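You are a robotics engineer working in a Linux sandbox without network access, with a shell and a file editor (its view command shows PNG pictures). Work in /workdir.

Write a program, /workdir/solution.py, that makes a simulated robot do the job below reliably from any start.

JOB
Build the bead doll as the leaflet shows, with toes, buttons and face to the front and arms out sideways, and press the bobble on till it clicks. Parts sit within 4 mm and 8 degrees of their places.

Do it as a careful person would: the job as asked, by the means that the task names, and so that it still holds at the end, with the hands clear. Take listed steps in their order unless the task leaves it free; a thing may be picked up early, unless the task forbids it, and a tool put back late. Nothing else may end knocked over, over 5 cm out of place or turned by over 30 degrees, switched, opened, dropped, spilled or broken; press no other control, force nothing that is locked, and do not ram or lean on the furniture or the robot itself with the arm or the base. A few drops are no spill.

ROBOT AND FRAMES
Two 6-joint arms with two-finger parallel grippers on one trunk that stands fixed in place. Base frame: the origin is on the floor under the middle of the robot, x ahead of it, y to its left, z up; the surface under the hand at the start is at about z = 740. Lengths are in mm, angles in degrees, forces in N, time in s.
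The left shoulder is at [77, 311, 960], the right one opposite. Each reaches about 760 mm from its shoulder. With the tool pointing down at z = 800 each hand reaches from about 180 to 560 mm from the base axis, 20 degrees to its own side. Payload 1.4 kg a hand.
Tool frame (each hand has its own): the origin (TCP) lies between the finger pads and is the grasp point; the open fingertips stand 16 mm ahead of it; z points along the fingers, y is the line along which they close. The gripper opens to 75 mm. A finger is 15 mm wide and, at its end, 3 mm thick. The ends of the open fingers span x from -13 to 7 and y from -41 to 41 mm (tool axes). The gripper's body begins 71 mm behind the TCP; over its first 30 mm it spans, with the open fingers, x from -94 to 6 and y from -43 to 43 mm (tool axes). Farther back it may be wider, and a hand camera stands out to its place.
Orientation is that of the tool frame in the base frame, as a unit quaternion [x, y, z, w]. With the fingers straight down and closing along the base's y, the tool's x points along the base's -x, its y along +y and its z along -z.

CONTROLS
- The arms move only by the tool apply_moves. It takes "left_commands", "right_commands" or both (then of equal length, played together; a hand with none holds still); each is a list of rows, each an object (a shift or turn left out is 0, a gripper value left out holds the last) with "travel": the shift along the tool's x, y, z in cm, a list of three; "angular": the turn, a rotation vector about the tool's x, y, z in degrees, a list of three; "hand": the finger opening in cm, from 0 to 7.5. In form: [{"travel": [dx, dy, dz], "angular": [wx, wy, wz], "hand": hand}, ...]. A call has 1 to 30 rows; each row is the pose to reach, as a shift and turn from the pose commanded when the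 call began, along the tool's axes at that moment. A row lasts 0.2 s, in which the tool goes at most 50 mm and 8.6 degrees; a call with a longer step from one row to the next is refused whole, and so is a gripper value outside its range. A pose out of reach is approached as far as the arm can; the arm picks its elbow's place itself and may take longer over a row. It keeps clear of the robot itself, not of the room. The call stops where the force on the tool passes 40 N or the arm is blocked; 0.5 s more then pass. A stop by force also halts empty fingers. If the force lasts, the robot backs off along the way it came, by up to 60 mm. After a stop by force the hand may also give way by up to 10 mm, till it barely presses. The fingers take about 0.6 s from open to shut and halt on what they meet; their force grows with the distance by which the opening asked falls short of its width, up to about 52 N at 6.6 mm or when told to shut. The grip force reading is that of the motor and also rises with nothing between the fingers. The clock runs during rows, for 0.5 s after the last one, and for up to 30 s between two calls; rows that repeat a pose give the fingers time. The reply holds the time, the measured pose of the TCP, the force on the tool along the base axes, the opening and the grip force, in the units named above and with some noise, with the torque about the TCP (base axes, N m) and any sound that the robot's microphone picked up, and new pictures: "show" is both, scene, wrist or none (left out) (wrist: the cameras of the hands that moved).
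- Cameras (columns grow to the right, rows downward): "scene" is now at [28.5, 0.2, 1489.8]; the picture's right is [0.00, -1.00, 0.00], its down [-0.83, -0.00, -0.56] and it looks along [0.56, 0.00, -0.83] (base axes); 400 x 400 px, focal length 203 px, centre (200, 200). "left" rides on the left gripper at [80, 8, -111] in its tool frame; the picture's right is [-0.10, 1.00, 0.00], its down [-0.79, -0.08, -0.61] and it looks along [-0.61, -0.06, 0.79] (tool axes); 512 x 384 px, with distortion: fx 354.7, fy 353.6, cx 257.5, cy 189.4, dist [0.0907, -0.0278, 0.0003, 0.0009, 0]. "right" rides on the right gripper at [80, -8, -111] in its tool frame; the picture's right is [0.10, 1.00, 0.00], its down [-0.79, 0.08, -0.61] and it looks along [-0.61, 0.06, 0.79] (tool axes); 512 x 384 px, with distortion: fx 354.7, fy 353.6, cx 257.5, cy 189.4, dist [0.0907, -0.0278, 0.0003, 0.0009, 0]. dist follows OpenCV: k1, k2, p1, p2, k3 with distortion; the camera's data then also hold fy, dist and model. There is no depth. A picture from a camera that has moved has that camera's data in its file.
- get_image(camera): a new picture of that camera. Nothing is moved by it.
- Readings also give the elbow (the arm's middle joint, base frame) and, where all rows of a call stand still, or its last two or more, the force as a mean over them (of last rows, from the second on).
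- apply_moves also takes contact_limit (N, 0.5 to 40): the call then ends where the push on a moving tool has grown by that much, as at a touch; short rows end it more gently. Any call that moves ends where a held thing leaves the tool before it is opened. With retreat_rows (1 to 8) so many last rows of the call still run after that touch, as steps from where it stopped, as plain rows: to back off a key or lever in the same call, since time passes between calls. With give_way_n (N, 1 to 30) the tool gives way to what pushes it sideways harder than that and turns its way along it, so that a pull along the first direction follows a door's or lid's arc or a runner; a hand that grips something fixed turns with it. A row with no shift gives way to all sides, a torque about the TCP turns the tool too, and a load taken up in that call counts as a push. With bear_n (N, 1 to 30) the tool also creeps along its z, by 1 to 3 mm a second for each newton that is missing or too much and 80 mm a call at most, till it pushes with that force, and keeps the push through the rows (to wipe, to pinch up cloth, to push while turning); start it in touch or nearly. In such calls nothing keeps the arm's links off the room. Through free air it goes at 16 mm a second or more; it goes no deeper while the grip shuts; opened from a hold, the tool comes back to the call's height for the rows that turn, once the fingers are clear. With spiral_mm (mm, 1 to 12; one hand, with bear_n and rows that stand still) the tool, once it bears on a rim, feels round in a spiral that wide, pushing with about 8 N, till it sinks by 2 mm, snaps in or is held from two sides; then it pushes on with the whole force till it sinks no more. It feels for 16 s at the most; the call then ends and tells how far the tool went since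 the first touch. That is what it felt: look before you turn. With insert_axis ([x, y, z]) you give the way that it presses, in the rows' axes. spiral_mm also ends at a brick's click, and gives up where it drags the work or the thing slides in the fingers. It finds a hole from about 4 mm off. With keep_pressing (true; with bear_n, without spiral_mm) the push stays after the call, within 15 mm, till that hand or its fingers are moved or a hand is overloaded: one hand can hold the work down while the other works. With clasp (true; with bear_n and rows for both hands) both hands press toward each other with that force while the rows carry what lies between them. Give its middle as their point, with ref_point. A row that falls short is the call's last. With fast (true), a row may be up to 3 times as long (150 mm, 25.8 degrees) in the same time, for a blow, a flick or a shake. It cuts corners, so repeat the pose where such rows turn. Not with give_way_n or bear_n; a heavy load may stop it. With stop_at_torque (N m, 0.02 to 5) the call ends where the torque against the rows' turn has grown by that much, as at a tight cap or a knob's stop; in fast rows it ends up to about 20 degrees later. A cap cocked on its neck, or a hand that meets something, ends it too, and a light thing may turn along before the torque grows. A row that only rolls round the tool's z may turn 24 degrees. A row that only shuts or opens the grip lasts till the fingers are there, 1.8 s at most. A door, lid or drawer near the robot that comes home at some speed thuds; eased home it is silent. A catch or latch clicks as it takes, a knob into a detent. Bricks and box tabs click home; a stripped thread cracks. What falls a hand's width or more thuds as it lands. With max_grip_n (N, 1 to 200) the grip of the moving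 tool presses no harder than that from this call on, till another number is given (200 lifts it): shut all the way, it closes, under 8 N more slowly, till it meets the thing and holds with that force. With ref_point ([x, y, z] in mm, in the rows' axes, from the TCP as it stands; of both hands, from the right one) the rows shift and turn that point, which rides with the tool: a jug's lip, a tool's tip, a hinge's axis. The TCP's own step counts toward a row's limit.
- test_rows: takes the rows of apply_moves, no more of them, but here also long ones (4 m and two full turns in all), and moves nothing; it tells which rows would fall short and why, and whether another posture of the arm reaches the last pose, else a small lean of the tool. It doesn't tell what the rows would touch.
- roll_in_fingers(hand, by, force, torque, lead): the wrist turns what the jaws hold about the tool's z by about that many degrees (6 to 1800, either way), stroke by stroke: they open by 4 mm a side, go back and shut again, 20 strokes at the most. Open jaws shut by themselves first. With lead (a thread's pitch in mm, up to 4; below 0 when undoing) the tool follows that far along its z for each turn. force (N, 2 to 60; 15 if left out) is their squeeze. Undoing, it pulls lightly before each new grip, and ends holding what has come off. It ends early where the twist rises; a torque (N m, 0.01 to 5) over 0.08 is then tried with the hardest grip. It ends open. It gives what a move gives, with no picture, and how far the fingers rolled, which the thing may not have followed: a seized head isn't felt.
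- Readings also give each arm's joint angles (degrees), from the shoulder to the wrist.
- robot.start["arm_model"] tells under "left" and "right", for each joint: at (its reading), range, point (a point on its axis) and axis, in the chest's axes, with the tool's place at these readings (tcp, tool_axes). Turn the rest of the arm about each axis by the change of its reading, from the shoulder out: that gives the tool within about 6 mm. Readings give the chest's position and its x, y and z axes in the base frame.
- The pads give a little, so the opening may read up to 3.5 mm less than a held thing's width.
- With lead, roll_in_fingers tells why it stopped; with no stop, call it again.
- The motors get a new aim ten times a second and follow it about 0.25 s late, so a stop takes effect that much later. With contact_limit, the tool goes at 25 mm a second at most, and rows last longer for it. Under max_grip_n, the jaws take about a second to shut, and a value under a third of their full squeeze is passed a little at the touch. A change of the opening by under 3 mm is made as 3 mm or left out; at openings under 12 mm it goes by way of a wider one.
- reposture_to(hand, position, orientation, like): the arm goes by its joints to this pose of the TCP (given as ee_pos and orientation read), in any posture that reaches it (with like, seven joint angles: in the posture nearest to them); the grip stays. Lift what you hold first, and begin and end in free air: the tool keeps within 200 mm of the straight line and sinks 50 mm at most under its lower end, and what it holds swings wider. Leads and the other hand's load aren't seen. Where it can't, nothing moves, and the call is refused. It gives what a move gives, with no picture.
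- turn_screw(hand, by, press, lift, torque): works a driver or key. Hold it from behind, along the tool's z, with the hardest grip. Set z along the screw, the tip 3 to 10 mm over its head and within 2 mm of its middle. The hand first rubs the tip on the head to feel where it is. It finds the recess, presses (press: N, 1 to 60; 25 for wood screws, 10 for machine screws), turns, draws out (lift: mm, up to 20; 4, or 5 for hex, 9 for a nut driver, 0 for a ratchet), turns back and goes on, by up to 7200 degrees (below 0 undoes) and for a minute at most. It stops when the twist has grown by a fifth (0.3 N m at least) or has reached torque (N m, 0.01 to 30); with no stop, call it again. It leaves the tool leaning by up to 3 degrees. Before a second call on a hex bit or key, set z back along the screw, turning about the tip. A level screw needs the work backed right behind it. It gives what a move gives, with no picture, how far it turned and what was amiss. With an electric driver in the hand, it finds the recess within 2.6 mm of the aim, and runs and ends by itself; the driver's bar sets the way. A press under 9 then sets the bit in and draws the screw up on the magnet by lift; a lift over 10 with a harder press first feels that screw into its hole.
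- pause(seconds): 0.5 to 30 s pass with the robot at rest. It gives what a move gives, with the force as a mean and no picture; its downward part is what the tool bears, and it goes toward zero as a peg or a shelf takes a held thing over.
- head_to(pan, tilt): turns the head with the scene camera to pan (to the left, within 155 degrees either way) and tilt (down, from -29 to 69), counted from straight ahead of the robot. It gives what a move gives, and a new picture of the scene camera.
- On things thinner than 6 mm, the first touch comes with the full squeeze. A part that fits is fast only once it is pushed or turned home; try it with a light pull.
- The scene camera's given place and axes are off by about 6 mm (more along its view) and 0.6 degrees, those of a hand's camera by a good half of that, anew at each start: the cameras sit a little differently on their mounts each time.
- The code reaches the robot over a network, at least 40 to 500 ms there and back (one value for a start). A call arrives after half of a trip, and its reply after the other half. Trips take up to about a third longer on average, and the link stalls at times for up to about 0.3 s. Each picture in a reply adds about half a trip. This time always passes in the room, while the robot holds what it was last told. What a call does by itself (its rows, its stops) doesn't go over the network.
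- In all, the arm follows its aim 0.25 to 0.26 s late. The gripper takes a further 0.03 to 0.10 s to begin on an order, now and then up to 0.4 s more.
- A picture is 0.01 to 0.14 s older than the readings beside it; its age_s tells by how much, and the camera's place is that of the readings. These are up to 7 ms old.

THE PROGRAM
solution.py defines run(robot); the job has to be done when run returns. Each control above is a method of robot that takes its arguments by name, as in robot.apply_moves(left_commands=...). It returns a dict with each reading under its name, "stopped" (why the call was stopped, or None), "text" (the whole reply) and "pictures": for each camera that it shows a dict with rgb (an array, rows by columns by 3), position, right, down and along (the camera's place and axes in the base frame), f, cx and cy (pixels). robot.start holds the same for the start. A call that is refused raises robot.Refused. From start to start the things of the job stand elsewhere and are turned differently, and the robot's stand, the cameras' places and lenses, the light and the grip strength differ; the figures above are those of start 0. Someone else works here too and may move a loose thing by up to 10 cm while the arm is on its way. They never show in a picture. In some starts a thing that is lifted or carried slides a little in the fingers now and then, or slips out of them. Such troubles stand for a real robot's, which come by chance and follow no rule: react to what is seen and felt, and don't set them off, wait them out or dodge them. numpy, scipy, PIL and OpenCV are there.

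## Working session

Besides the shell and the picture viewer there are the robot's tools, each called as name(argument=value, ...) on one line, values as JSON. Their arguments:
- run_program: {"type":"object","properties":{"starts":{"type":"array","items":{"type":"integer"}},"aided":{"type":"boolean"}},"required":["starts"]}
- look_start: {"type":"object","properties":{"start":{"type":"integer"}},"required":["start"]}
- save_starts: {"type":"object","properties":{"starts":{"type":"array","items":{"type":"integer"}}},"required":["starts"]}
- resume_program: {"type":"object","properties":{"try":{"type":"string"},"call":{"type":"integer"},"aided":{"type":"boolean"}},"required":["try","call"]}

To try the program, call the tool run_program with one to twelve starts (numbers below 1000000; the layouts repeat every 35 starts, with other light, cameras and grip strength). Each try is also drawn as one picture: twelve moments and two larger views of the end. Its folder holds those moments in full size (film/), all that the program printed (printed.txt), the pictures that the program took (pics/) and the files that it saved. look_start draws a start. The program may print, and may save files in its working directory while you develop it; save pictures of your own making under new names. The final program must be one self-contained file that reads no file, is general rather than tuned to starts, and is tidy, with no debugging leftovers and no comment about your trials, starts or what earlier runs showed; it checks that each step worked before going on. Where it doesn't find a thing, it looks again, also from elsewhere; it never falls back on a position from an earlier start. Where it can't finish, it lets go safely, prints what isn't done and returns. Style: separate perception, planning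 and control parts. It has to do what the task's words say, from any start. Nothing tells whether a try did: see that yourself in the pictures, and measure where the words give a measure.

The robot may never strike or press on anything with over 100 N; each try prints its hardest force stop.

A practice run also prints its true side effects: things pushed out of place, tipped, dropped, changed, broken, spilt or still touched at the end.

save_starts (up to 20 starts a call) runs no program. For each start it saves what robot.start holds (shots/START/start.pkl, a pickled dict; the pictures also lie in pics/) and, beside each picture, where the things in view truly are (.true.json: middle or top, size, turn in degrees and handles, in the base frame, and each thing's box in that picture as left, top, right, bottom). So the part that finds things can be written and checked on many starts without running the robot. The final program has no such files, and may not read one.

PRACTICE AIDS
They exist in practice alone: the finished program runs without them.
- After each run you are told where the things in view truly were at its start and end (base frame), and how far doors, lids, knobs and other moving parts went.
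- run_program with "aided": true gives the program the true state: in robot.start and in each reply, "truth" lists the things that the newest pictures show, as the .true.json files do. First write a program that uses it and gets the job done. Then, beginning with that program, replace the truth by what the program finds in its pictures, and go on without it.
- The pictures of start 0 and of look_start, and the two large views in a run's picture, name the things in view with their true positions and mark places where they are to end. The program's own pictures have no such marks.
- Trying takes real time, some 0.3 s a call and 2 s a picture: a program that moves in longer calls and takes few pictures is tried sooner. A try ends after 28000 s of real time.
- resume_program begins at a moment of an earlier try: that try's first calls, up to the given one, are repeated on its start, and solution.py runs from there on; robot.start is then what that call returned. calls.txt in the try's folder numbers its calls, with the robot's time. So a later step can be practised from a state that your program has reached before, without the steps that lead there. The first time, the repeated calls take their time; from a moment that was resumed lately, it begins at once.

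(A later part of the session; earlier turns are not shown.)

```bash
cd /workdir; cat src/job.py
```

```text
from hands import *
# ---- begin
# ======================================================================================
# The job
# ======================================================================================
class Builder:
    GRIP_FORCE, FULL_GRIP, PRESS_FORCE = 30.0, 200.0, 27.0
    MOST_MOVES, MOST_TROUBLES, MOST_SEARCHES = 160, 12, 3

    def __init__(self, robot):
        self.hands = Hands(robot)
        self.scene, self.world, self.arms = self.hands.scene, self.hands.world, self.hands.arms
        self.doll = self.attempt = None
        self.exits, self.searches = {}, 0

    def note(self, *words):
        pass

    # ---------------------------------------------------------------- looking
    def survey(self):
        sightings = self.hands.first_survey()
        self.scene.calibrate(sightings)
        self.scene.take_stock(sightings)
        if self.scene.wanted():
            self.scene.take_stock(sightings, self.scene.wanted())
        self.hands.sync()
        if self.scene.wanted():
            self.search([], everywhere=True)
        if not self.world.of_kind("plinth"):
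            raise Trouble("the plinth was not found")
        self.doll = Doll(self.world)

    def search(self, spots, everywhere):
        """Look for the missing parts round some spots, and then, if asked, all over the table."""
        self.note("search", None, self.scene.wanted(), spots)
        grid = [np.array([x, y, TABLE + 20]) for x in (270, 430, 590) for y in (-200, -40, 120, 280, 420)] * everywhere
        grid.sort(key=lambda spot: np.linalg.norm(spot - (spots or [(430, 100, TABLE)])[0]))
        sightings = []
        for spot, near in [(spot, near) for spot in spots for near in (220.0, 300.0)] + [(spot, 260.0) for spot in grid]:
            for _ in range(2):
                across = spot - sightings[-1].camera[:3, 3] if sightings else None
                sighting = self.hands.view(spot[None], near=near, across=across)
                sightings = sightings[-5:] + [sighting] * bool(sighting)
            wanted = self.scene.wanted()
            haunts = {kind: self.doll.haunts(kind) for kind in wanted} if self.doll else {}
            for body in self.scene.take_stock(sightings, wanted, haunts):
                self.note("found", body)
                if self.doll:
                    self.doll.adopt(body)
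            self.hands.sync()
            if not self.scene.wanted():
                return

    def find(self, body, everywhere=True):
        """Look for a part that is not where it was."""
        body.misses, body.mounted, before = max(body.misses, 1), False, body.place
        self.search([apply(before, middle_of(body.kind)[None])[0]], everywhere)
        if body is not self.doll.plinth:
            self.doll.adopt(body)
        elif body.misses or np.linalg.norm(body.place[:2, 3] - before[:2, 3]) < 1e-3:
            body.mounted = True
        else:
            self.doll.follow_plinth(before)

    def examine(self, body):
        """Look at a part from new sides until it is sure where it stands and which way it faces."""
        body.examined, around = True, turn(Z, np.arange(0.0, 360.0, 30.0))[:, :, 0]
        for views in range(4):
            if body.misses > 1 or (body.faced and body.confirmed and (views or not body.fallen)):
                return
            middle = apply(body.place, middle_of(body.kind)[None])
            offsets = np.reshape(body.seen_from, (-1, 3)) - middle
            known = (np.exp(3 * unit(offsets) @ around.T) / np.linalg.norm(offsets, axis=1)[:, None] ** 2).sum(0)
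            self.hands.view(middle, facing=around[known.argmin()])

    def inspect(self, bodies):
        """Look at some of the doll's parts from its front, or at an arm from its side. Return those not seen."""
        unseen, facing = set(bodies), self.doll.front
        if [body.kind for body in bodies] == ["arm"]:
            facing = facing + 2 * bodies[0].place[:3, 0]
            self.world.loosen(bodies, spread_of(0, 0, 0, 2.5))
        for angle in (0, 50, -50) if bodies else ():
            targets = np.array([apply(body.place, middle_of(body.kind)[None])[0] for body in unseen])
            sighting = self.hands.view(targets, facing=turn(Z, angle) @ facing, near=150.0 + np.ptp(targets[:, 2]))
            unseen = {body for body in unseen if not (sighting and body in sighting.fits and body.faced)}
            if not unseen:
                break
        self.note("checked", list(bodies), unseen)
        return unseen

    def review(self):
        """Look the whole doll over."""
        for kinds in (("shoe", "bodice"), ("head", "wig", "hat", "bobble")):
            self.inspect([part for part in self.doll.parts if part.kind in kinds])
        for arm in self.world.of_kind("arm"):
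            self.inspect([arm])

    def check_load(self, body, slip=1.0):
        """See where a carried part now sits in the fingers."""
        self.feel_load(body)
        self.doll.carried(body, slip)
        sighting = self.hands.look(body.holder)
        for wider in (1.0, 2.5):
            if body not in sighting.fits and body.misses:
                self.world.loosen([body], spread_of(2.5, 2.5, 6, 6) * wider ** 2, self.hands.tool(body.holder) @ pose(PAD))
                self.scene.take_in([sighting])
        return sighting

    def feel_load(self, body):
        if self.arms[body.holder].opening < max(1.2, 0.4 * body.width - 2):
            self.doll.dropped(body)
            raise Trouble(f"the {body.kind} has slipped out of the fingers")

    # ---------------------------------------------------------------- taking a part
    def fetch(self, body, grasp):
        """Close a hand on a part, where it stands or where the other hand holds it."""
        hands, side, arm = self.hands, grasp.side, self.arms[grasp.side]

        def target(distance=0.0):
            hands.sync()
            return shifted(self.world.pose_of(body) @ grasp.grip, out * distance)

        def recheck(last_chance=False):
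            seen.append(body in hands.look(side).fits)
            if last_chance and not (any(seen) or body.mounted or body.holder or body.misses):
                hands.view(apply(body.place, middle_of(body.kind)[None]), opposite(side))
                hands.park(opposite(side))
            step = step_between(planned, target())
            if (body.misses and not body.holder) or np.linalg.norm(step[:3]) > 12 or np.linalg.norm(step[3:]) > 14:
                raise Trouble(f"the {body.kind} is not as it was")

        planned, seen = self.world.pose_of(body) @ grasp.grip, []
        self.attempt, body.misses = (body, side, planned), 0
        if body.holder:
            out, clear = -planned[:3, 2], Relay.STAND_OFF - HOVER
            arm.set_fingers(min(OPEN, grasp.width + Relay.SLACK))
            hands.go_to(side, target(Relay.STAND_OFF))
        else:
            hands.park(opposite(side))
            out, clear = hands.way_out(side, body, planned, grasp.width)
            if hands.draw_near(side, target(clear + HOVER)):
                recheck()
            arm.set_fingers(hands.widest(side, [target(), target(clear / 2)], grasp.width, [body]))
            hands.go_to(side, target(clear + HOVER))
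        self.exits[side] = target(clear + HOVER)
        for distance in (min(clear + 4, 24) if body.holder else clear + 4, 0):
            recheck(last_chance=not distance)
            hands.glide(side, target(distance), PAD, across=1.5)
        hands.settle(side, target(), PAD, 1.0, 1.0, 1.5)
        recheck()
        if any(seen) or body.holder or body.mounted:
            hands.settle(side, target(), PAD, 0.8, 0.8, 1.2)
        else:  # The camera cannot see the part: rather touch the table than ride up on the part.
            hands.settle(side, shifted(target(), -2.0 * (1 + body.empty_grips % 3) * Z), PAD, 0.8, 1.2, 1.2, tries=5)
        self.note("before closing", body)
        opening = arm.opening
        arm.set_fingers(0, self.GRIP_FORCE)
        hands.sync()
        if not -4.5 < arm.opening - grasp.width < 2.5:
            arm.set_fingers(opening)
            self.world.loosen([body], spread_of(3, 0.5, 2, 8))
            body.examined, body.seen_from, body.empty_grips = False, [], body.empty_grips + 1
            raise Trouble(f"the fingers did not close round the {body.kind}")
        del self.exits[side]
        body.lay = body.lay if body.holder else body.place[:3, :3]
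        self.doll.grasped(body, side, apply(grasp.grip, PAD[None])[0], grasp.width)
        self.check_load(body, 0.3)
        self.note("closed", body)

    def lift(self, body):
        """Take a held part up off the table or off its peg, and out from under the robot's stand."""
        hands, side, stop = self.hands, body.holder, self.doll.departure(body)
        body.aloft, above = not stop.peg, shifted(hands.tool(side), Z * stop.rise)
        overhang = STAND.corners[:, 0].max() + 8 - apply(stop.place, skin_points(body.kind))[:, 0].min()
        if stop.peg and stop.peg[0].kind == "rest":
            self.ease_off(body, stop.peg[0])
        elif not stop.peg and overhang > 0:
            for ahead in (0, overhang):
                hands.glide(side, shifted(above, X * ahead + Z * (9 - stop.rise)), body.place[:3, 3], across=3.0)
            above = shifted(above, X * overhang)
        hands.glide(side, above, body.place[:3, 3], across=1.0 if stop.peg else 3.0)
        body.aloft = True
        self.check_load(body)
        self.note("lifted", body)

    def ease_off(self, body, rest):
        """Raise an arm a little on its post. If it binds there and takes the light rest along, put both back."""
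        hands, side, tool = self.hands, body.holder, self.hands.tool(body.holder)
        relative = inverse(rest.place) @ self.world.pose_of(body)
        hands.glide(side, shifted(tool, 8 * Z), body.place[:3, 3], stride=5.0)
        self.world.loosen([rest], spread_of(1.5, 2.0, 3.0, 2.0))
        hands.look(side)
        raised = (rest.place @ relative)[2, 3] - TABLE - relative[2, 3]
        self.note("eased", rest, raised)
        self.doll.landed(rest, pose(TABLE * Z))
        if raised > 3.5 or rest.misses:
            hands.glide(side, tool, body.place[:3, 3], stride=5.0)
            self.world.loosen([rest], spread_of(2.0, 0, 0, 3.0))
            self.release(body, rest, upright(relative[:3, 3], yaw_of(relative)))
            raise Trouble("the arm binds on its post")

    def hand_over(self, body, move):
        hands, giver = self.hands, body.holder
        self.attempt = body, giver, move.place @ move.grasp.grip
        hands.park(opposite(giver))
        hands.go_to(giver, move.place @ inverse(body.place))
        self.check_load(body)
        self.fetch(body, move.taker)
        self.exits[giver] = hands.tool(giver) @ pose(-Z * Relay.STAND_OFF)
        self.arms[giver].set_fingers(min(OPEN, move.grasp.width + Relay.SLACK))
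        self.back_out(giver)
        hands.park(giver)
        self.check_load(body)
        self.note("handed over", body)

    # ---------------------------------------------------------------- leaving a part
    def deliver(self, body, move):
        """Bring a held part to a stop, and let it go there."""
        hands, side = self.hands, body.holder
        support, tip = move.stop.peg or (None, 0.0)
        relative = inverse(support.place) @ move.place if support else move.place
        mouth = MOUTHS.get(body.kind, 0.0)

        def tool_at(height):
            seat = support.place @ relative @ pose(Z * height) if support else shifted(relative, Z * height)
            return seat @ inverse(body.place)

        def hole():
            return apply(body.place, mouth * Z[None])[0]

        self.attempt, self.arms[side].heard = (body, side, tool_at(0)), ""
        if body.aloft:
            hands.park(opposite(side))
            hands.go_to(side, tool_at(move.stop.rise))
            self.check_load(body)
            self.note("hover", body)
            if support:
                self.thread(body, support, tip - mouth, tool_at, hole)
        body.aloft = False
        try:
            hands.glide(side, tool_at(move.drop + 2.5), hole())
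            self.check_load(body, 0.5)
            hands.settle(side, tool_at(move.drop + (1.8 if support else 1.0)), hole(), 1.0, 1.6 if support else 1.0, 1.2)
        except Trouble:
            self.note("held up", body)
            if not body.holder or not (support and self.doll.departure(body).shares_peg(move.stop)):
                raise
        self.note("lowered", body)
        if body.kind == "bobble" and support:
            self.press(body)
        self.release(body, support, relative)

    def thread(self, body, support, tip, tool_at, hole):
        """Put a part's hole over the tip of a peg, with the free hand's camera watching from the side."""
        hands, side = self.hands, body.holder

        def watch():
            sightings = [self.check_load(body, 0.4)] + [hands.look(opposite(side)) for _ in range(bool(watched))]
            return any(part in sighting.fits for sighting in sightings for part in self.doll.parts)

        hands.glide(side, tool_at(tip + 8), hole(), stride=15.0, across=1.5)
        point = apply(tool_at(tip), hole()[None])[0]
        sight = point - self.world.arms[side].camera()[:3, 3]
        watched = hands.view(point + np.outer([-12, 0, 12], Z), opposite(side), across=sight)
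        if self.doll.plinth.misses > 1 and not (watched and support in watched.fits):
            raise Trouble("the plinth is not where it was")
        body.aloft = False
        for attempt in range(6):
            hands.settle(side, tool_at(tip + 3.5), hole(), 1.0, 1.5, 1.2)
            if not watch():
                self.doll.plinth.misses += 2
                raise Trouble("the plinth is not where it was")
            hands.settle(side, tool_at(tip + 2), hole(), 0.7, 1.5, 1.0)
            self.note("aligned", body)
            threaded = tool_at(max(tip - 9, 2.5))
            try:
                hands.glide(side, threaded, hole(), stride=4.0)
            except Trouble:
                self.feel_load(body)
                self.note("wiggle", body)
                self.arms[side].wiggle(hands.posture(side, threaded), 1.5 + 0.3 * attempt)
            if watched:
                self.doll.carried(body, 0.5)
                hands.look(opposite(side))
            else:
                self.check_load(body, 0.5)
            offset = (inverse(tool_at(tip) @ body.place) @ self.world.pose_of(body))[:3, 3]
            self.note("entered", body, offset)
            if offset[2] < -4.5 and np.hypot(*offset[:2]) < 4:
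                return hands.park(opposite(side))
            self.doll.rocked()
            hands.glide(side, shifted(hands.tool(side), Z * (4 - offset[2])), hole(), across=2.0)
        raise Trouble(f"the {body.kind} does not go onto its peg")

    def press(self, body):
        """Push the bobble home."""
        arm = self.arms[body.holder]
        if "snap" not in arm.heard:
            arm.set_fingers(0, self.FULL_GRIP)
            arm.press(body.place[:3, 3], self.PRESS_FORCE, "snap")
            self.hands.sync()
        self.doll.clicked = "snap" in arm.heard
        self.note("pressed", body, arm.heard)

    def release(self, body, support, relative):
        hands, side, arm = self.hands, body.holder, self.arms[body.holder]
        tool = hands.tool(side)
        out, clear = hands.way_out(side, body, tool, body.width)
        self.exits[side] = shifted(tool, out * (clear + HOVER))
        opening = hands.widest(side, [tool, shifted(tool, out * clear / 2)], body.width)
        self.doll.released(body, support, relative)
        arm.set_fingers(opening, self.GRIP_FORCE)
        self.back_out(side)
        arm.set_fingers(hands.widest(side, [hands.tool(side)], arm.opening, most=25.0))
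        seen = body in hands.look(side).fits
        self.note("released", body)
        if not support:
            body.misses, body.examined, body.seen_from = body.misses + (not seen), False, body.seen_from[-2:]
        elif (not seen or body.kind in ("arm", "head", "wig", "bobble")) and self.inspect([body]) and body.misses:
            self.find(body)

    def back_out(self, side):
        """Draw an empty hand away from the parts, along the way that it came or that was chosen for it."""
        hands, goal = self.hands, self.exits.pop(side)
        tool = hands.tool(side)
        way = goal[:3, 3] - tool[:3, 3]
        length = np.linalg.norm(way)
        if length > HOVER:
            hands.glide(side, shifted(tool, way * (length - HOVER + 3) / length), PAD, across=1.5)
        hands.glide(side, shifted(tool, way), PAD, stride=25.0, across=3.0)

    # ---------------------------------------------------------------- the steps
    def set_aside(self, body):
        """Put a part down at a free place on the table."""
        for _ in range(2 - bool(body.holder)):
            if body.holder and not body.aloft:
                self.lift(body)
            move = self.doll.plan_aside(body, self.hands.parking)
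            self.note("plan", body, move)
            if move is None:
                raise Trouble(f"there is no way to put the {body.kind} aside")
            if body.holder:
                self.deliver(body, move)
            else:
                self.fetch(body, move.grasp)

    def advance(self, bodies):
        """Make the next move with one of the parts of a step."""
        body = bodies[0]
        if not body.holder and not body.mounted:
            if body.misses:
                return self.find(body)
            if not body.examined:
                return self.examine(body)
            if self.doll.burden(body):
                return self.set_aside(self.doll.burden(body))
            if body.kind == "arm" and body.seat is None and len(bodies) == 2 and not (bodies[1].mounted or bodies[1].misses):
                return self.doll.allot(bodies, self.hands.parking)
        body.corrections += body.mounted
        move = self.doll.plan(body, self.hands.parking)
        self.note("plan", body, move)
        if body.holder and not body.aloft and not (move and move.stop and self.doll.departure(body).shares_peg(move.stop)):
            self.lift(body)
        elif move and not body.holder:
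            self.fetch(body, move.grasp)
        elif move:
            (self.hand_over if move.taker else self.deliver)(body, move)
        elif body.mounted:
            if self.doll.cover(body):
                body.corrections -= 0.5
                self.set_aside(self.doll.cover(body))
        else:
            self.attempt, body.examined = (body, None, np.eye(4)), False
            obstacle = body if body.holder else self.doll.neighbour(body)
            if obstacle:
                self.set_aside(obstacle)
            raise Trouble(f"no way was found to move the {body.kind}")

    def recover(self):
        """After trouble: get the empty hands clear, and note what was lost."""
        self.hands.sync()
        for side in list(self.exits):
            self.back_out(side)
        for body in filter(None, map(self.world.held_by, SIDES)):
            self.feel_load(body)

    def tend_strays(self, kind):
        """Deal with what is in the way of the next step: a wrong part in a hand, or things that have been moved."""
        held = [body for body in self.world.bodies if body.holder]
        if held and held[0].kind != kind:
            self.set_aside(held[0])
        elif self.doll.plinth.misses > 1 and (not held or held[0].aloft):
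            self.find(self.doll.plinth)
            self.doll.plinth.misses = 0
        elif not held:
            for body in self.world.bodies:
                if body.misses > 1 and not body.mounted and body.kind != kind and not body.sought:
                    body.sought = True
                    self.find(body, everywhere=False)

    def build(self):
        """Work until every part sits in its place, or until trying again is of no use."""
        approved = None
        for _ in range(self.MOST_MOVES):
            try:
                self.recover()
                self.tend_strays(self.doll.next_kind()[0])
                kind, bodies = self.doll.next_kind()
                self.note("next", None, kind)
                if kind in ("bobble", None) and approved != [kind]:
                    approved = [kind]
                    self.review()
                elif kind is None:
                    return
                elif bodies and not (bodies[0].misses and not bodies[0].holder and not bodies[0].mounted):
                    self.advance(bodies)
                elif self.searches == self.MOST_SEARCHES:
                    return print(f"The {kind} cannot be found.")
                else:
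                    self.find(bodies[0]) if bodies else self.search([], everywhere=True)
                    self.searches = (self.searches + 1) * (kind in self.scene.wanted())
            except Trouble as trouble:
                self.note("trouble", None, trouble)
                if self.attempt:
                    body, *grasp = self.attempt
                    body.troubles.append(grasp)
                    if len(body.troubles) > self.MOST_TROUBLES:
                        return print(f"Giving up: {trouble}.")

    def finish(self):
        """Put down what is still held, and take both hands out of the way."""
        for side in SIDES:
            for action in (self.recover, lambda: self.world.held_by(side) and self.set_aside(self.world.held_by(side)),
                           lambda: self.hands.park(side)):
                try:
                    action()
                except Trouble as trouble:
                    print(f"While tidying up: {trouble}.")


def run(robot):
    builder = Builder(robot)
    try:
        builder.survey()
        builder.build()
    except Trouble as trouble:
        print(f"Stopped: {trouble}.")
    builder.finish()
    undone = builder.doll.undone() if builder.doll else list(STEP_OF)
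    print(f"Not done: {', '.join(undone)}." if undone else "The doll is built and the bobble has clicked.")
```

```bash
cd /workdir; cat src/doll.py src/hands.py
```

```text
from planning import *
# ---- begin
# ======================================================================================
# Planning, part 3: where the parts belong, and where they may be put down on the way
# ======================================================================================
# The leaflet's steps: the part, the part whose peg it goes on, its place there, and the height of the peg's tip.
Step = namedtuple("Step", "kind support sideways height tip")
STEPS = [Step("shoe", "plinth", 15, 16.0, 85), Step("stocking", "plinth", 15, 31.0, 85),
         Step("skirt", "plinth", 0, 66.7, 85), Step("flounce", "skirt", 0, 40.2, 175),
         Step("sash", "skirt", 0, 55.2, 175), Step("bodice", "skirt", 0, 64.2, 175),
         Step("arm", "bodice", 27, 19.8, 34.1), Step("ruff", "skirt", 0, 100.0, 175),
         Step("head", "skirt", 0, 107.5, 175), Step("wig", "skirt", 0, 113.2, 175),
         Step("hat", "skirt", 0, 146.8, 175), Step("bobble", "skirt", 0, 164.5, 175)]
STEP_OF = {step.kind: step for step in STEPS}
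# How far up in a hollow part its hole begins.
MOUTHS = {"wig": 26.0}
HOVER = 22.0


class Doll:
    def __init__(self, world):
        self.world, self.clicked = world, False
        self.plinth = world.of_kind("plinth")[0]
        if self.plinth.place[0, 1] < 0:
            world.spin(self.plinth, 180.0, 2.0)
        self.plinth.mounted = True
        self.table_top = ConvexHull([body.place[:2, 3] for body in world.bodies] + [(300, 0), (400, -50), (400, 100)]).equations

    @property
    def parts(self):
        return [self.plinth] + [body for body in self.world.bodies if body.mounted and body is not self.plinth]

    @property
    def front(self):
        return -self.plinth.place[:3, 1]

    def seats(self, kind):
        """The places for a kind of part, each as a stop."""
        step = STEP_OF[kind]
        support = self.world.of_kind(step.support)[0]
        to_front = wrap(yaw_of(self.plinth.place) - yaw_of(support.place))
        free_fall = 0 if KINDS[kind].period or kind == "bobble" else 60
        return [Stop(support.place @ upright((sign * step.sideways, 0, step.height), to_front + 180.0 * (kind == "arm" and sign < 0)),
                     step.tip - step.height + HOVER, drop=free_fall, peg=(support, step.tip - step.height))
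                for sign in ((-1, 1) if step.sideways else (0,))]

    def misfit(self, body):
        """How far a part is from the nearest of its seats: sideways, upwards and in yaw."""
        offset = min((inverse(seat.place) @ self.world.pose_of(body) for seat in self.seats(body.kind)),
                     key=lambda offset: np.linalg.norm(offset[:2, 3]))
        period = KINDS[body.kind].period
        yaw = (yaw_of(offset) + body.front + period / 2) % period - period / 2 if period else 0.0
        return np.hypot(*offset[:2, 3]), offset[2, 3], yaw

    def sits(self, body, height=4.0, angle=8.0):
        if not body.mounted or (body.kind == "bobble" and not self.clicked):
            return False
        _, above, yaw = self.misfit(body)
        return abs(above) < height and abs(yaw) < angle

    def next_kind(self):
        """The first kind in the leaflet's order that wants work. A part is set right more readily before it is covered."""
        for step, following in zip(STEPS, [*STEPS[1:], None]):
            covered = following and any(body.mounted for body in self.world.of_kind(following.kind))
            bodies = self.world.of_kind(step.kind)
            wanting = [body for body in bodies if not body.mounted
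                       or (body.corrections < 4 and not self.sits(body, *((3.6, 6.5) if covered else (2.8, 4.0))))]
            if wanting or len(bodies) < KINDS[step.kind].count:
                return step.kind, sorted(wanting, key=lambda body: (not body.holder, not body.mounted, body.misses, -body.urgency))
        return None, []

    def undone(self):
        return [step.kind for step in STEPS if sum(map(self.sits, self.world.of_kind(step.kind))) < KINDS[step.kind].count]

    def goals(self, body):
        """The seats that no other part has taken, for each way round that the part may sit."""
        taken = [other.place[:2, 3] for other in self.world.of_kind(body.kind) if other.mounted and other is not body]
        turns = (0.0, 180.0) if KINDS[body.kind].period == 180 else (0.0,)
        return [Stop(seat.place @ upright((0, 0, 0), angle - body.front), seat.rise, drop=seat.drop, peg=seat.peg)
                for seat in self.seats(body.kind) if all(np.linalg.norm(seat.place[:2, 3] - at) > 10 for at in taken)
                for angle in turns]

    def haunts(self, kind):
        """Poses on the doll's pegs in which a part that was let go over them may have come to rest."""
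        if not any(body.mounted for body in self.world.of_kind(STEP_OF[kind].support if kind in STEP_OF else None)):
            return []
        yaws = np.arange(0.0, 360.0, 30.0) if kind in SHAPED else [0.0]
        return [seat.place @ upright((0, 0, height), yaw) for seat in self.seats(kind)
                for height in np.arange(0, seat.peg[1], 7.0) for yaw in (yaws if height < 10 else [0.0])]

    def departure(self, body):
        """A part's present pose as a stop, with the height it must be lifted to come off a peg."""
        place = self.world.pose_of(body)
        pegs = [(self.plinth, (0,) if body.kind == "skirt" else (-15, 15), 85)]
        for kind, sideways, tip in (("rest", (-26, 26), 65), ("bodice", (-27, 27), 34.1), ("skirt", (0,), 175)):
            pegs += [(support, sideways, tip) for support in self.world.of_kind(kind) if support is not body]
        for support, sideways, tip in pegs:
            x, y, z = (inverse(self.world.pose_of(support)) @ place)[:3, 3]
            threaded = 5 < z < tip - MOUTHS.get(body.kind, 0) - 3 and tilt_of(place) < 25
            if threaded and np.hypot(np.abs(x - np.array(sideways)).min(), y) < 4.5:
                return Stop(place, tip - z + HOVER, peg=(support, tip - z))
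        return Stop(place)

    def adopt(self, body):
        """A part that was found anew belongs to the doll if it is on one of the pegs that are meant for it."""
        if body.kind in STEP_OF and any(support.mounted for support in self.world.of_kind(STEP_OF[body.kind].support)):
            body.mounted = any(self.departure(body).shares_peg(seat) for seat in self.seats(body.kind))

    def follow_plinth(self, before):
        """The plinth was found at a new place, and what stands on it has gone along."""
        self.plinth.mounted, off = True, wrap(yaw_of(before) - yaw_of(self.plinth.place))
        self.world.spin(self.plinth, *((180.0 * (abs(off) > 90), 2.0) if self.plinth.faced else (off, 10.0)))
        self.plinth.faced = True
        for body in self.parts[1:]:
            body.place, body.misses = self.plinth.place @ inverse(before) @ body.place, 0
        self.world.loosen(self.parts, spread_of(2, 0.02, 0.02, 5))

    def grasped(self, body, side, centre, width):
        """The fingers have closed on a part, and have pushed that point of it to their middle."""
        body.aloft = bool(body.holder)
        if body.holder:
            self.world.transfer(body, None)
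        spread = spread_of(1.0, 0.5, 4.0, 8.0) if body.fallen and not body.aloft else spread_of(0.4, 0.3, 0.6, 3.5)
        self.world.loosen([body], spread, pose(apply(body.place, centre[None])[0]))
        self.world.transfer(body, side)
        self.world.loosen([body], np.diag([0, 3.0, 0, 1.0, 0, 1.0]) ** 2, self.world.arms[side].tool() @ pose(PAD))
        self.world.constrain(lambda place: apply(place, centre[None])[0, 1:2], [body], [0.3])
        body.mounted, body.width = False, width

    def carried(self, body, slip):
        """A held part may have slid between the pads."""
        spread = np.diag([1.0, 0.1, 1.0, 0.3, 1.5, 0.5]) ** 2 * slip ** 2
        self.world.loosen([body], spread, self.world.arms[body.holder].tool() @ pose(PAD))

    def dropped(self, body):
        self.world.put(body, upright((*self.world.pose_of(body)[:2, 3], TABLE)), spread_of(1, 1, 1, 1))
        body.misses = 3

    def released(self, body, support, relative):
        """A part has been let go, and has sunk to its place on a peg or on the table."""
        world = self.world
        world.transfer(body, None)
        body.fallen, body.mounted = bool(tilt_of(body.place) > 25), bool(support and support.mounted)
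        world.loosen([body], spread_of(2.0, 30.0, 2.0, 2.5))
        if support:
            self.rocked()
            relative = relative @ pose(axes=turn(Y, 3.5 * (body.kind == "arm")))
            world.constrain(lambda own, base: step_between(base @ relative, own)[:5], [body, support], [0.5, 0.5, 1.5, 1.0, 1.2])
        else:
            self.landed(body, relative)
            world.loosen([body], spread_of(4, 0, 0, 8) * body.fallen)

    def landed(self, body, like):
        """A part rests on the table, as high and as tilted as this pose."""
        self.world.constrain(lambda own: np.r_[own[2, 3] - like[2, 3], (own[2, :3] - like[2, :3])[:2] * 57],
                             [body], [2, 8, 8] if body.fallen else [0.15, 0.15, 0.15])

    def rocked(self):
        """Work on the doll may have shifted it, leant its spindle, and turned its beads."""
        self.world.loosen(self.parts, spread_of(0.8, 0.02, 0.02, 0.3))
        upper = [part for part in self.parts if part.kind not in ("plinth", "shoe", "stocking")]
        if upper:
            self.world.loosen(upper, spread_of(0.3, 0.1, 0.5, 0.5), self.world.of_kind("skirt")[0].place)
        for part in self.parts[1:]:
            self.world.loosen([part], spread_of(0.15, 0.05, 0.2, 1.0), part.place)
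            part.votes *= 0.3

    def spots(self, body, count=5):
        """Free places on the table, spread over where the hands reach well."""
        grid = np.stack(np.meshgrid(np.arange(230.0, 600.0, 15.0), np.arange(-260.0, 400.0, 15.0)), -1).reshape(-1, 2)
        grid = grid[(grid @ self.table_top[:, :2].T + self.table_top[:, 2]).max(1) < -5]
        others = [apply(other.place, skin_points(other.kind))[:, :2] for other in self.world.bodies
                  if other is not body and not other.holder]
        room = cKDTree(np.vstack(others)).query(grid)[0] - np.linalg.norm(skin_points(body.kind)[:, :2], axis=1).max()
        room = np.minimum(room, np.linalg.norm(grid - self.plinth.place[:2, 3], axis=1) - 100)
        merit, spots = np.where(room > 8, np.minimum(room, 40) - np.abs(grid[:, 0] - 370) / 12, -np.inf), []
        while len(spots) < count and np.isfinite(merit.max()):
            spots.append(grid[merit.argmax()])
            merit[np.linalg.norm(grid - spots[-1], axis=1) < 85] = -np.inf
        return spots

    def lay_bys(self, body):
        """Stops on the table where a part can be left and gripped anew. An arm cannot stand, and is laid down."""
        if body.kind == "arm":
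            lying = pose(axes=body.lay if body.holder else body.place[:3, :3]) @ pose(-middle_of("arm"))
            ways = [(shifted(lying, Z * (1 - apply(lying, skin_points("arm"))[:, 2].min())), 3.0)] * body.fallen
            ways += [(shifted(way, Z), 2.0) for way in attitudes("arm")[1:3]]
        else:
            ways = [(np.eye(4), 0.0)] + [(way, 2.0) for way in attitudes(body.kind)[1:] if 70 < tilt_of(way) < 110] * body.fallen
        return [Stop(upright((*spot, TABLE), yaw) @ way, cost=cost) for spot in self.spots(body) for way, cost in ways
                for yaw in (np.arange(0.0, 360.0, 30.0) if KINDS[body.kind].period or cost else [0.0])]

    def burden(self, body):
        """A fallen part that lies on this one, if there is any."""
        cloud = apply(body.place, skin_points(body.kind))
        for other in self.world.bodies:
            if other.fallen and other is not body and not (other.holder or other.misses or body.mounted):
                points = apply(other.place, skin_points(other.kind))
                if points[:, 2].mean() > cloud[:, 2].mean() and cKDTree(cloud[:, :2]).query(points[:, :2])[0].min() < 3:
                    return other

    def cover(self, body):
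        """The topmost part that keeps the fingers from the head or the wig, while it can still be taken off."""
        above = [part for part in self.parts if part.kind in ("wig", "hat") and part.place[2, 3] > body.place[2, 3] + 1]
        if above and body.kind in ("head", "wig") and all(part.kind != "bobble" for part in self.parts):
            return max(above, key=lambda part: part.place[2, 3])

    def neighbour(self, body):
        """The nearest loose part that may be in the fingers' way, if there is any."""
        loose = [(np.linalg.norm(other.place[:2, 3] - body.place[:2, 3]), other.slot.start, other) for other in self.world.bodies
                 if other is not body and other.kind in STEP_OF and not (other.mounted or other.misses or other.holder)
                 and (other.fallen or other.kind != "arm")]
        return min(loose)[2] if loose and min(loose)[0] < 110 else None

    def plan_aside(self, body, parking):
        """The move that puts a part down at a free place; at need just as it is held."""
        stops = [stop for stop in self.lay_bys(body)
                 if body.holder or np.linalg.norm(stop.place[:2, 3] - body.place[:2, 3]) > 60]
        if not body.holder:
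            return Journey(self.world, body, self.departure(body), stops, parking).solve() if stops else None
        held = pose(axes=self.world.pose_of(body)[:3, :3])
        held = shifted(held, Z * (1 - apply(held, skin_points(body.kind))[:, 2].min()))
        stops += [Stop(upright((*spot, TABLE), yaw) @ held, cost=20.0, drop=24.0)
                  for spot in self.spots(body) for yaw in np.arange(0.0, 360.0, 30.0)]
        return Journey(self.world, body, None, stops, parking).solve() if stops else None

    def allot(self, bodies, parking):
        """Give each of two parts the seat that makes their moves cheapest; the harder one is to go first."""
        moves = [[self.best_move(body, [goal], parking) for goal in self.goals(body)] for body in bodies]
        costs = np.array([[move.cost if move else 100.0 for move in row] for row in moves])
        crossed = int(costs[0, 1] + costs[1, 0] < costs[0, 0] + costs[1, 1])
        for number, body in enumerate(bodies):
            body.seat = number ^ crossed
            body.urgency = costs[number, body.seat] % 100

    def best_move(self, body, goals, parking):
        """The first move to one of some goals: directly if that is easy, else by lay-bys or from hand to hand."""
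        journey = Journey(self.world, body, None if body.holder else self.departure(body), goals, parking)
        moves = [journey.solve()]
        if (not moves[0] or moves[0].cost > Journey.LEG + 2) and body.kind != "arm":
            journey.add(self.lay_bys(body))
            moves.append(journey.solve())
        if not moves[-1] or moves[-1].cost > 2 * Journey.LEG + 2:
            moves.append(Relay(journey).solve())
        if not any(moves) and body.kind == "arm":
            journey.add(self.lay_bys(body))
            moves.append(journey.solve())
        return min(filter(None, moves), key=lambda move: move.cost, default=None)

    def plan(self, body, parking):
        """The next move of a part towards its seat. One that is on its peg already is turned or lowered there,
        and a head that hides its face is first stood on the table."""
        if body.kind == "head" and body.fallen and not body.faced:
            return self.best_move(body, [stop for stop in self.lay_bys(body) if not stop.cost], parking)
        here, goals = self.departure(body), self.goals(body)
        own = [Stop(goal.place, 0.0, drop=goal.drop, peg=goal.peg) for goal in goals if here.shares_peg(goal)]
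        if own:
            journey = Journey(self.world, body, None if body.holder else Stop(here.place, 0.0), own, parking)
            if KINDS[body.kind].period == 360:
                journey.add([Stop(own[0].place @ upright((0, 0, 0), yaw), 0.0, peg=own[0].peg) for yaw in range(30, 360, 30)])
            move = journey.solve()
            if move or not body.holder:
                return move
        allotted = body.seat is not None and len(goals) == 2 and self.best_move(body, [goals[body.seat]], parking)
        return allotted or self.best_move(body, goals, parking)
from doll import *
from scene import *
from control import *
# ---- begin
# ======================================================================================
# Control, part 2: both hands and their cameras, in the room as the filter knows it
# ======================================================================================
# Poses of the tool as x, y, z, heading and pitch: out of the way, and for pictures of the whole table.
PARKING = {"left": (230, 470, 1030, 20, 10), "right": (230, -470, 1030, -20, 10)}
SURVEY = {"left": [(270, 400, 985, -80, -15), (420, 400, 985, -80, 0), (420, 80, 985, -80, 15), (370, 0, 985, -40, 15),
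                   (420, 240, 985, 0, 15), (420, 160, 985, 40, 15), (420, 0, 1040, 80, -30), (420, 160, 1040, 100, -30),
                   (320, 240, 1040, 120, -30)],
          "right": [(420, -320, 985, 80, 15), (420, -80, 985, 80, 15), (270, 80, 985, 60, 15), (270, -160, 985, 20, 0),
                    (370, -160, 985, -20, 15)]}


class Hands:
    def __init__(self, robot):
        self.scene = Scene(robot.start)
        self.world = self.scene.world
        self.arms = {side: Arm(robot, side) for side in SIDES}
        self.parking = {side: self.fixed_posture(side, PARKING[side]) for side in SIDES}

    def fixed_posture(self, side, values):
        return self.arms[side].chain.solve(pose(values[:3], tool_axes(*values[3:])))[0]

    def stance(self):
        return {side: (arm.q, arm.opening) for side, arm in self.arms.items()}

    def sync(self):
        for side, (q, opening) in self.stance().items():
            self.world.move_arm(side, q, opening)

    def tool(self, side):
        self.sync()
        return self.world.arms[side].tool()

    def posture(self, side, tool):
        self.sync()
        q, room = self.world.arms[side].posture(tool[None])
        if room[0] < 0:
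            raise Trouble(f"a pose is out of the {side} arm's reach")
        return q[0]

    def look(self, side):
        sighting = self.scene.sighting(side, self.arms[side].picture(), self.stance())
        self.scene.take_in([sighting])
        return sighting

    def first_survey(self):
        """Pictures of the whole table from well above it, before anything is known of it."""
        shots = []
        for side in SIDES:
            self.arms[side].follow([self.parking[side]], opening=OPEN)
        for side, arm in self.arms.items():
            for values in SURVEY[side]:
                arm.follow([self.fixed_posture(side, values)])
                shots.append((side, arm.picture(), self.stance()))
                self.scene.learn_light(*shots[-1][:2])
            arm.follow([self.parking[side]])
        return [self.scene.sighting(*shot) for shot in shots]

    def travel(self, side, goal):
        """Go to a posture through free air, high up if that can be done, and say whether a way was found."""
        self.sync()
        arm, load, space = self.arms[side], self.world.held_by(side), Space(self.world, side)
        for narrow, height, rounds in ((0.0, 210.0, 150), (0.0, 0.0, 400), (200.0, 0.0, 1200)):
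            way = Route(space, [arm.q, goal], arm.opening, load, narrow, height).solve(rounds)
            if way is not None:
                arm.follow(way, 25.0 if load else 40.0)
                self.sync()
                return True
        return False

    def go_to(self, side, tool):
        if not self.travel(side, self.posture(side, tool)):
            raise Trouble(f"there is no free way for the {side} arm")

    def draw_near(self, side, tool):
        """Go to a free place some way above a pose, and say whether there is one."""
        self.sync()
        back = unit(np.cross(Z, tool[:3, 1]))
        q, room = self.world.arms[side].posture(shifted(tool, np.array([85 * Z + 20 * back, 65 * Z + 55 * back])))
        free = (room > 3) & (Space(self.world, side).gaps(q, OPEN)[0] > 14)
        return free.any() and self.travel(side, q[free.argmax()])

    def park(self, side):
        arm = self.arms[side]
        if np.abs(arm.q - self.parking[side]).max() > 5 and not self.travel(side, self.parking[side]):
            raise Trouble(f"the {side} arm cannot get out of the way")
        if arm.opening < OPEN - 5 and not self.world.held_by(side):
            arm.set_fingers(OPEN)

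    def view(self, targets, side=None, **wishes):
        """Take a picture of some points from the best place that a given hand, or either free hand, gets to."""
        self.sync()
        options = []
        for option in [side] if side else [option for option in SIDES if not self.world.held_by(option)]:
            other_posture = self.arms[opposite(option)].q if side else self.parking[opposite(option)]
            options += viewpoints(self.world, option, other_posture, targets, **wishes)
        for _, option, goal in sorted(options, key=lambda entry: entry[0]):
            if not side:
                self.park(opposite(option))
            if self.travel(option, goal):
                if self.arms[option].opening < OPEN - 5:
                    self.arms[option].set_fingers(OPEN)
                return self.look(option)

    def settle(self, side, tool, point, across, upward, angle, tries=12):
        """Bring the tool to a pose, judged by a point that rides with it."""
        worst = self.arms[side].settle(self.posture(side, tool), point, across, upward, angle, tries)
        self.sync()
        return worst

    def glide(self, side, tool, point, stride=12.0, across=1.0):
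        """Go to a pose in short steps that keep a point on a straight line."""
        arm, start = self.arms[side], self.tool(side)
        ends = apply(np.array([start, tool]), point[None])[:, 0]
        swing = rotation_vector(tool[:3, :3] @ start[:3, :3].T)
        count = int(max(np.linalg.norm(ends[1] - ends[0]) / stride, np.linalg.norm(swing) / (0.7 * stride))) + 1
        for share in np.arange(1, count + 1) / count:
            middle = ends[0] + share * (ends[1] - ends[0])
            goal = self.posture(side, pose(middle, rotation(share * swing) @ start[:3, :3]) @ pose(-point))
            arm.step(goal, point, across / 2, 2.0, across / 2)
            if arm.settle(goal, point, across, 3.0, 1.2 * across, tries=3) > 1.7 and arm.settle(goal, point, 2 * across, 4.5, 2.4 * across, tries=2) > 1.1:
                raise Trouble(f"the {side} hand is held up")
        self.sync()

    def widest(self, side, tools, width, without=(), most=9.0):
        """The opening round a width that leaves the fingers as much room outside as inside, at all these poses."""
        space, postures = Space(self.world, side, without), np.array([self.posture(side, tool) for tool in tools])
        for margin in np.arange(most, 2.0, -1.0):
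            if space.gaps(postures, min(OPEN, width + 2 * margin), reach=10.0)[0].min() > 0.6 * margin:
                break
        return float(np.clip(width + 2 * margin, 12.5, OPEN))

    def way_out(self, side, body, tool, width):
        """The direction in which open fingers best leave a part, and after how far they are clear of it."""
        self.sync()
        space, cloud = Space(self.world, side, [body]), cKDTree(apply(self.world.pose_of(body), skin_points(body.kind)))
        distances, options = np.arange(3.0, 100.0, 4.0), []
        for out, handicap in ((Z, 0), (unit(np.cross(Z, tool[:3, 1])), 14), (-tool[:3, 2], 10)):
            tools = shifted(tool, distances[:, None] * out)
            shut, opened = ((cloud.query(apply(tools, hand[:, :3]), distance_upper_bound=45)[0] - hand[:, 3]).min(1)
                            for hand in (hand_balls(side, 0), hand_balls(side, width + 9)))
            clear = distances[shut < 0].max(initial=0) + 2
            used = distances < clear + HOVER
            q, room = self.world.arms[side].posture(tools[used])
            gap = min(np.min(space.gaps(q, width + 4, reach=10.0)), opened[used].min(), room.min(), 3.0)
            options.append((clear + handicap - 20 * gap, out, clear))
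        return min(options, key=lambda option: option[0])[1:]
```

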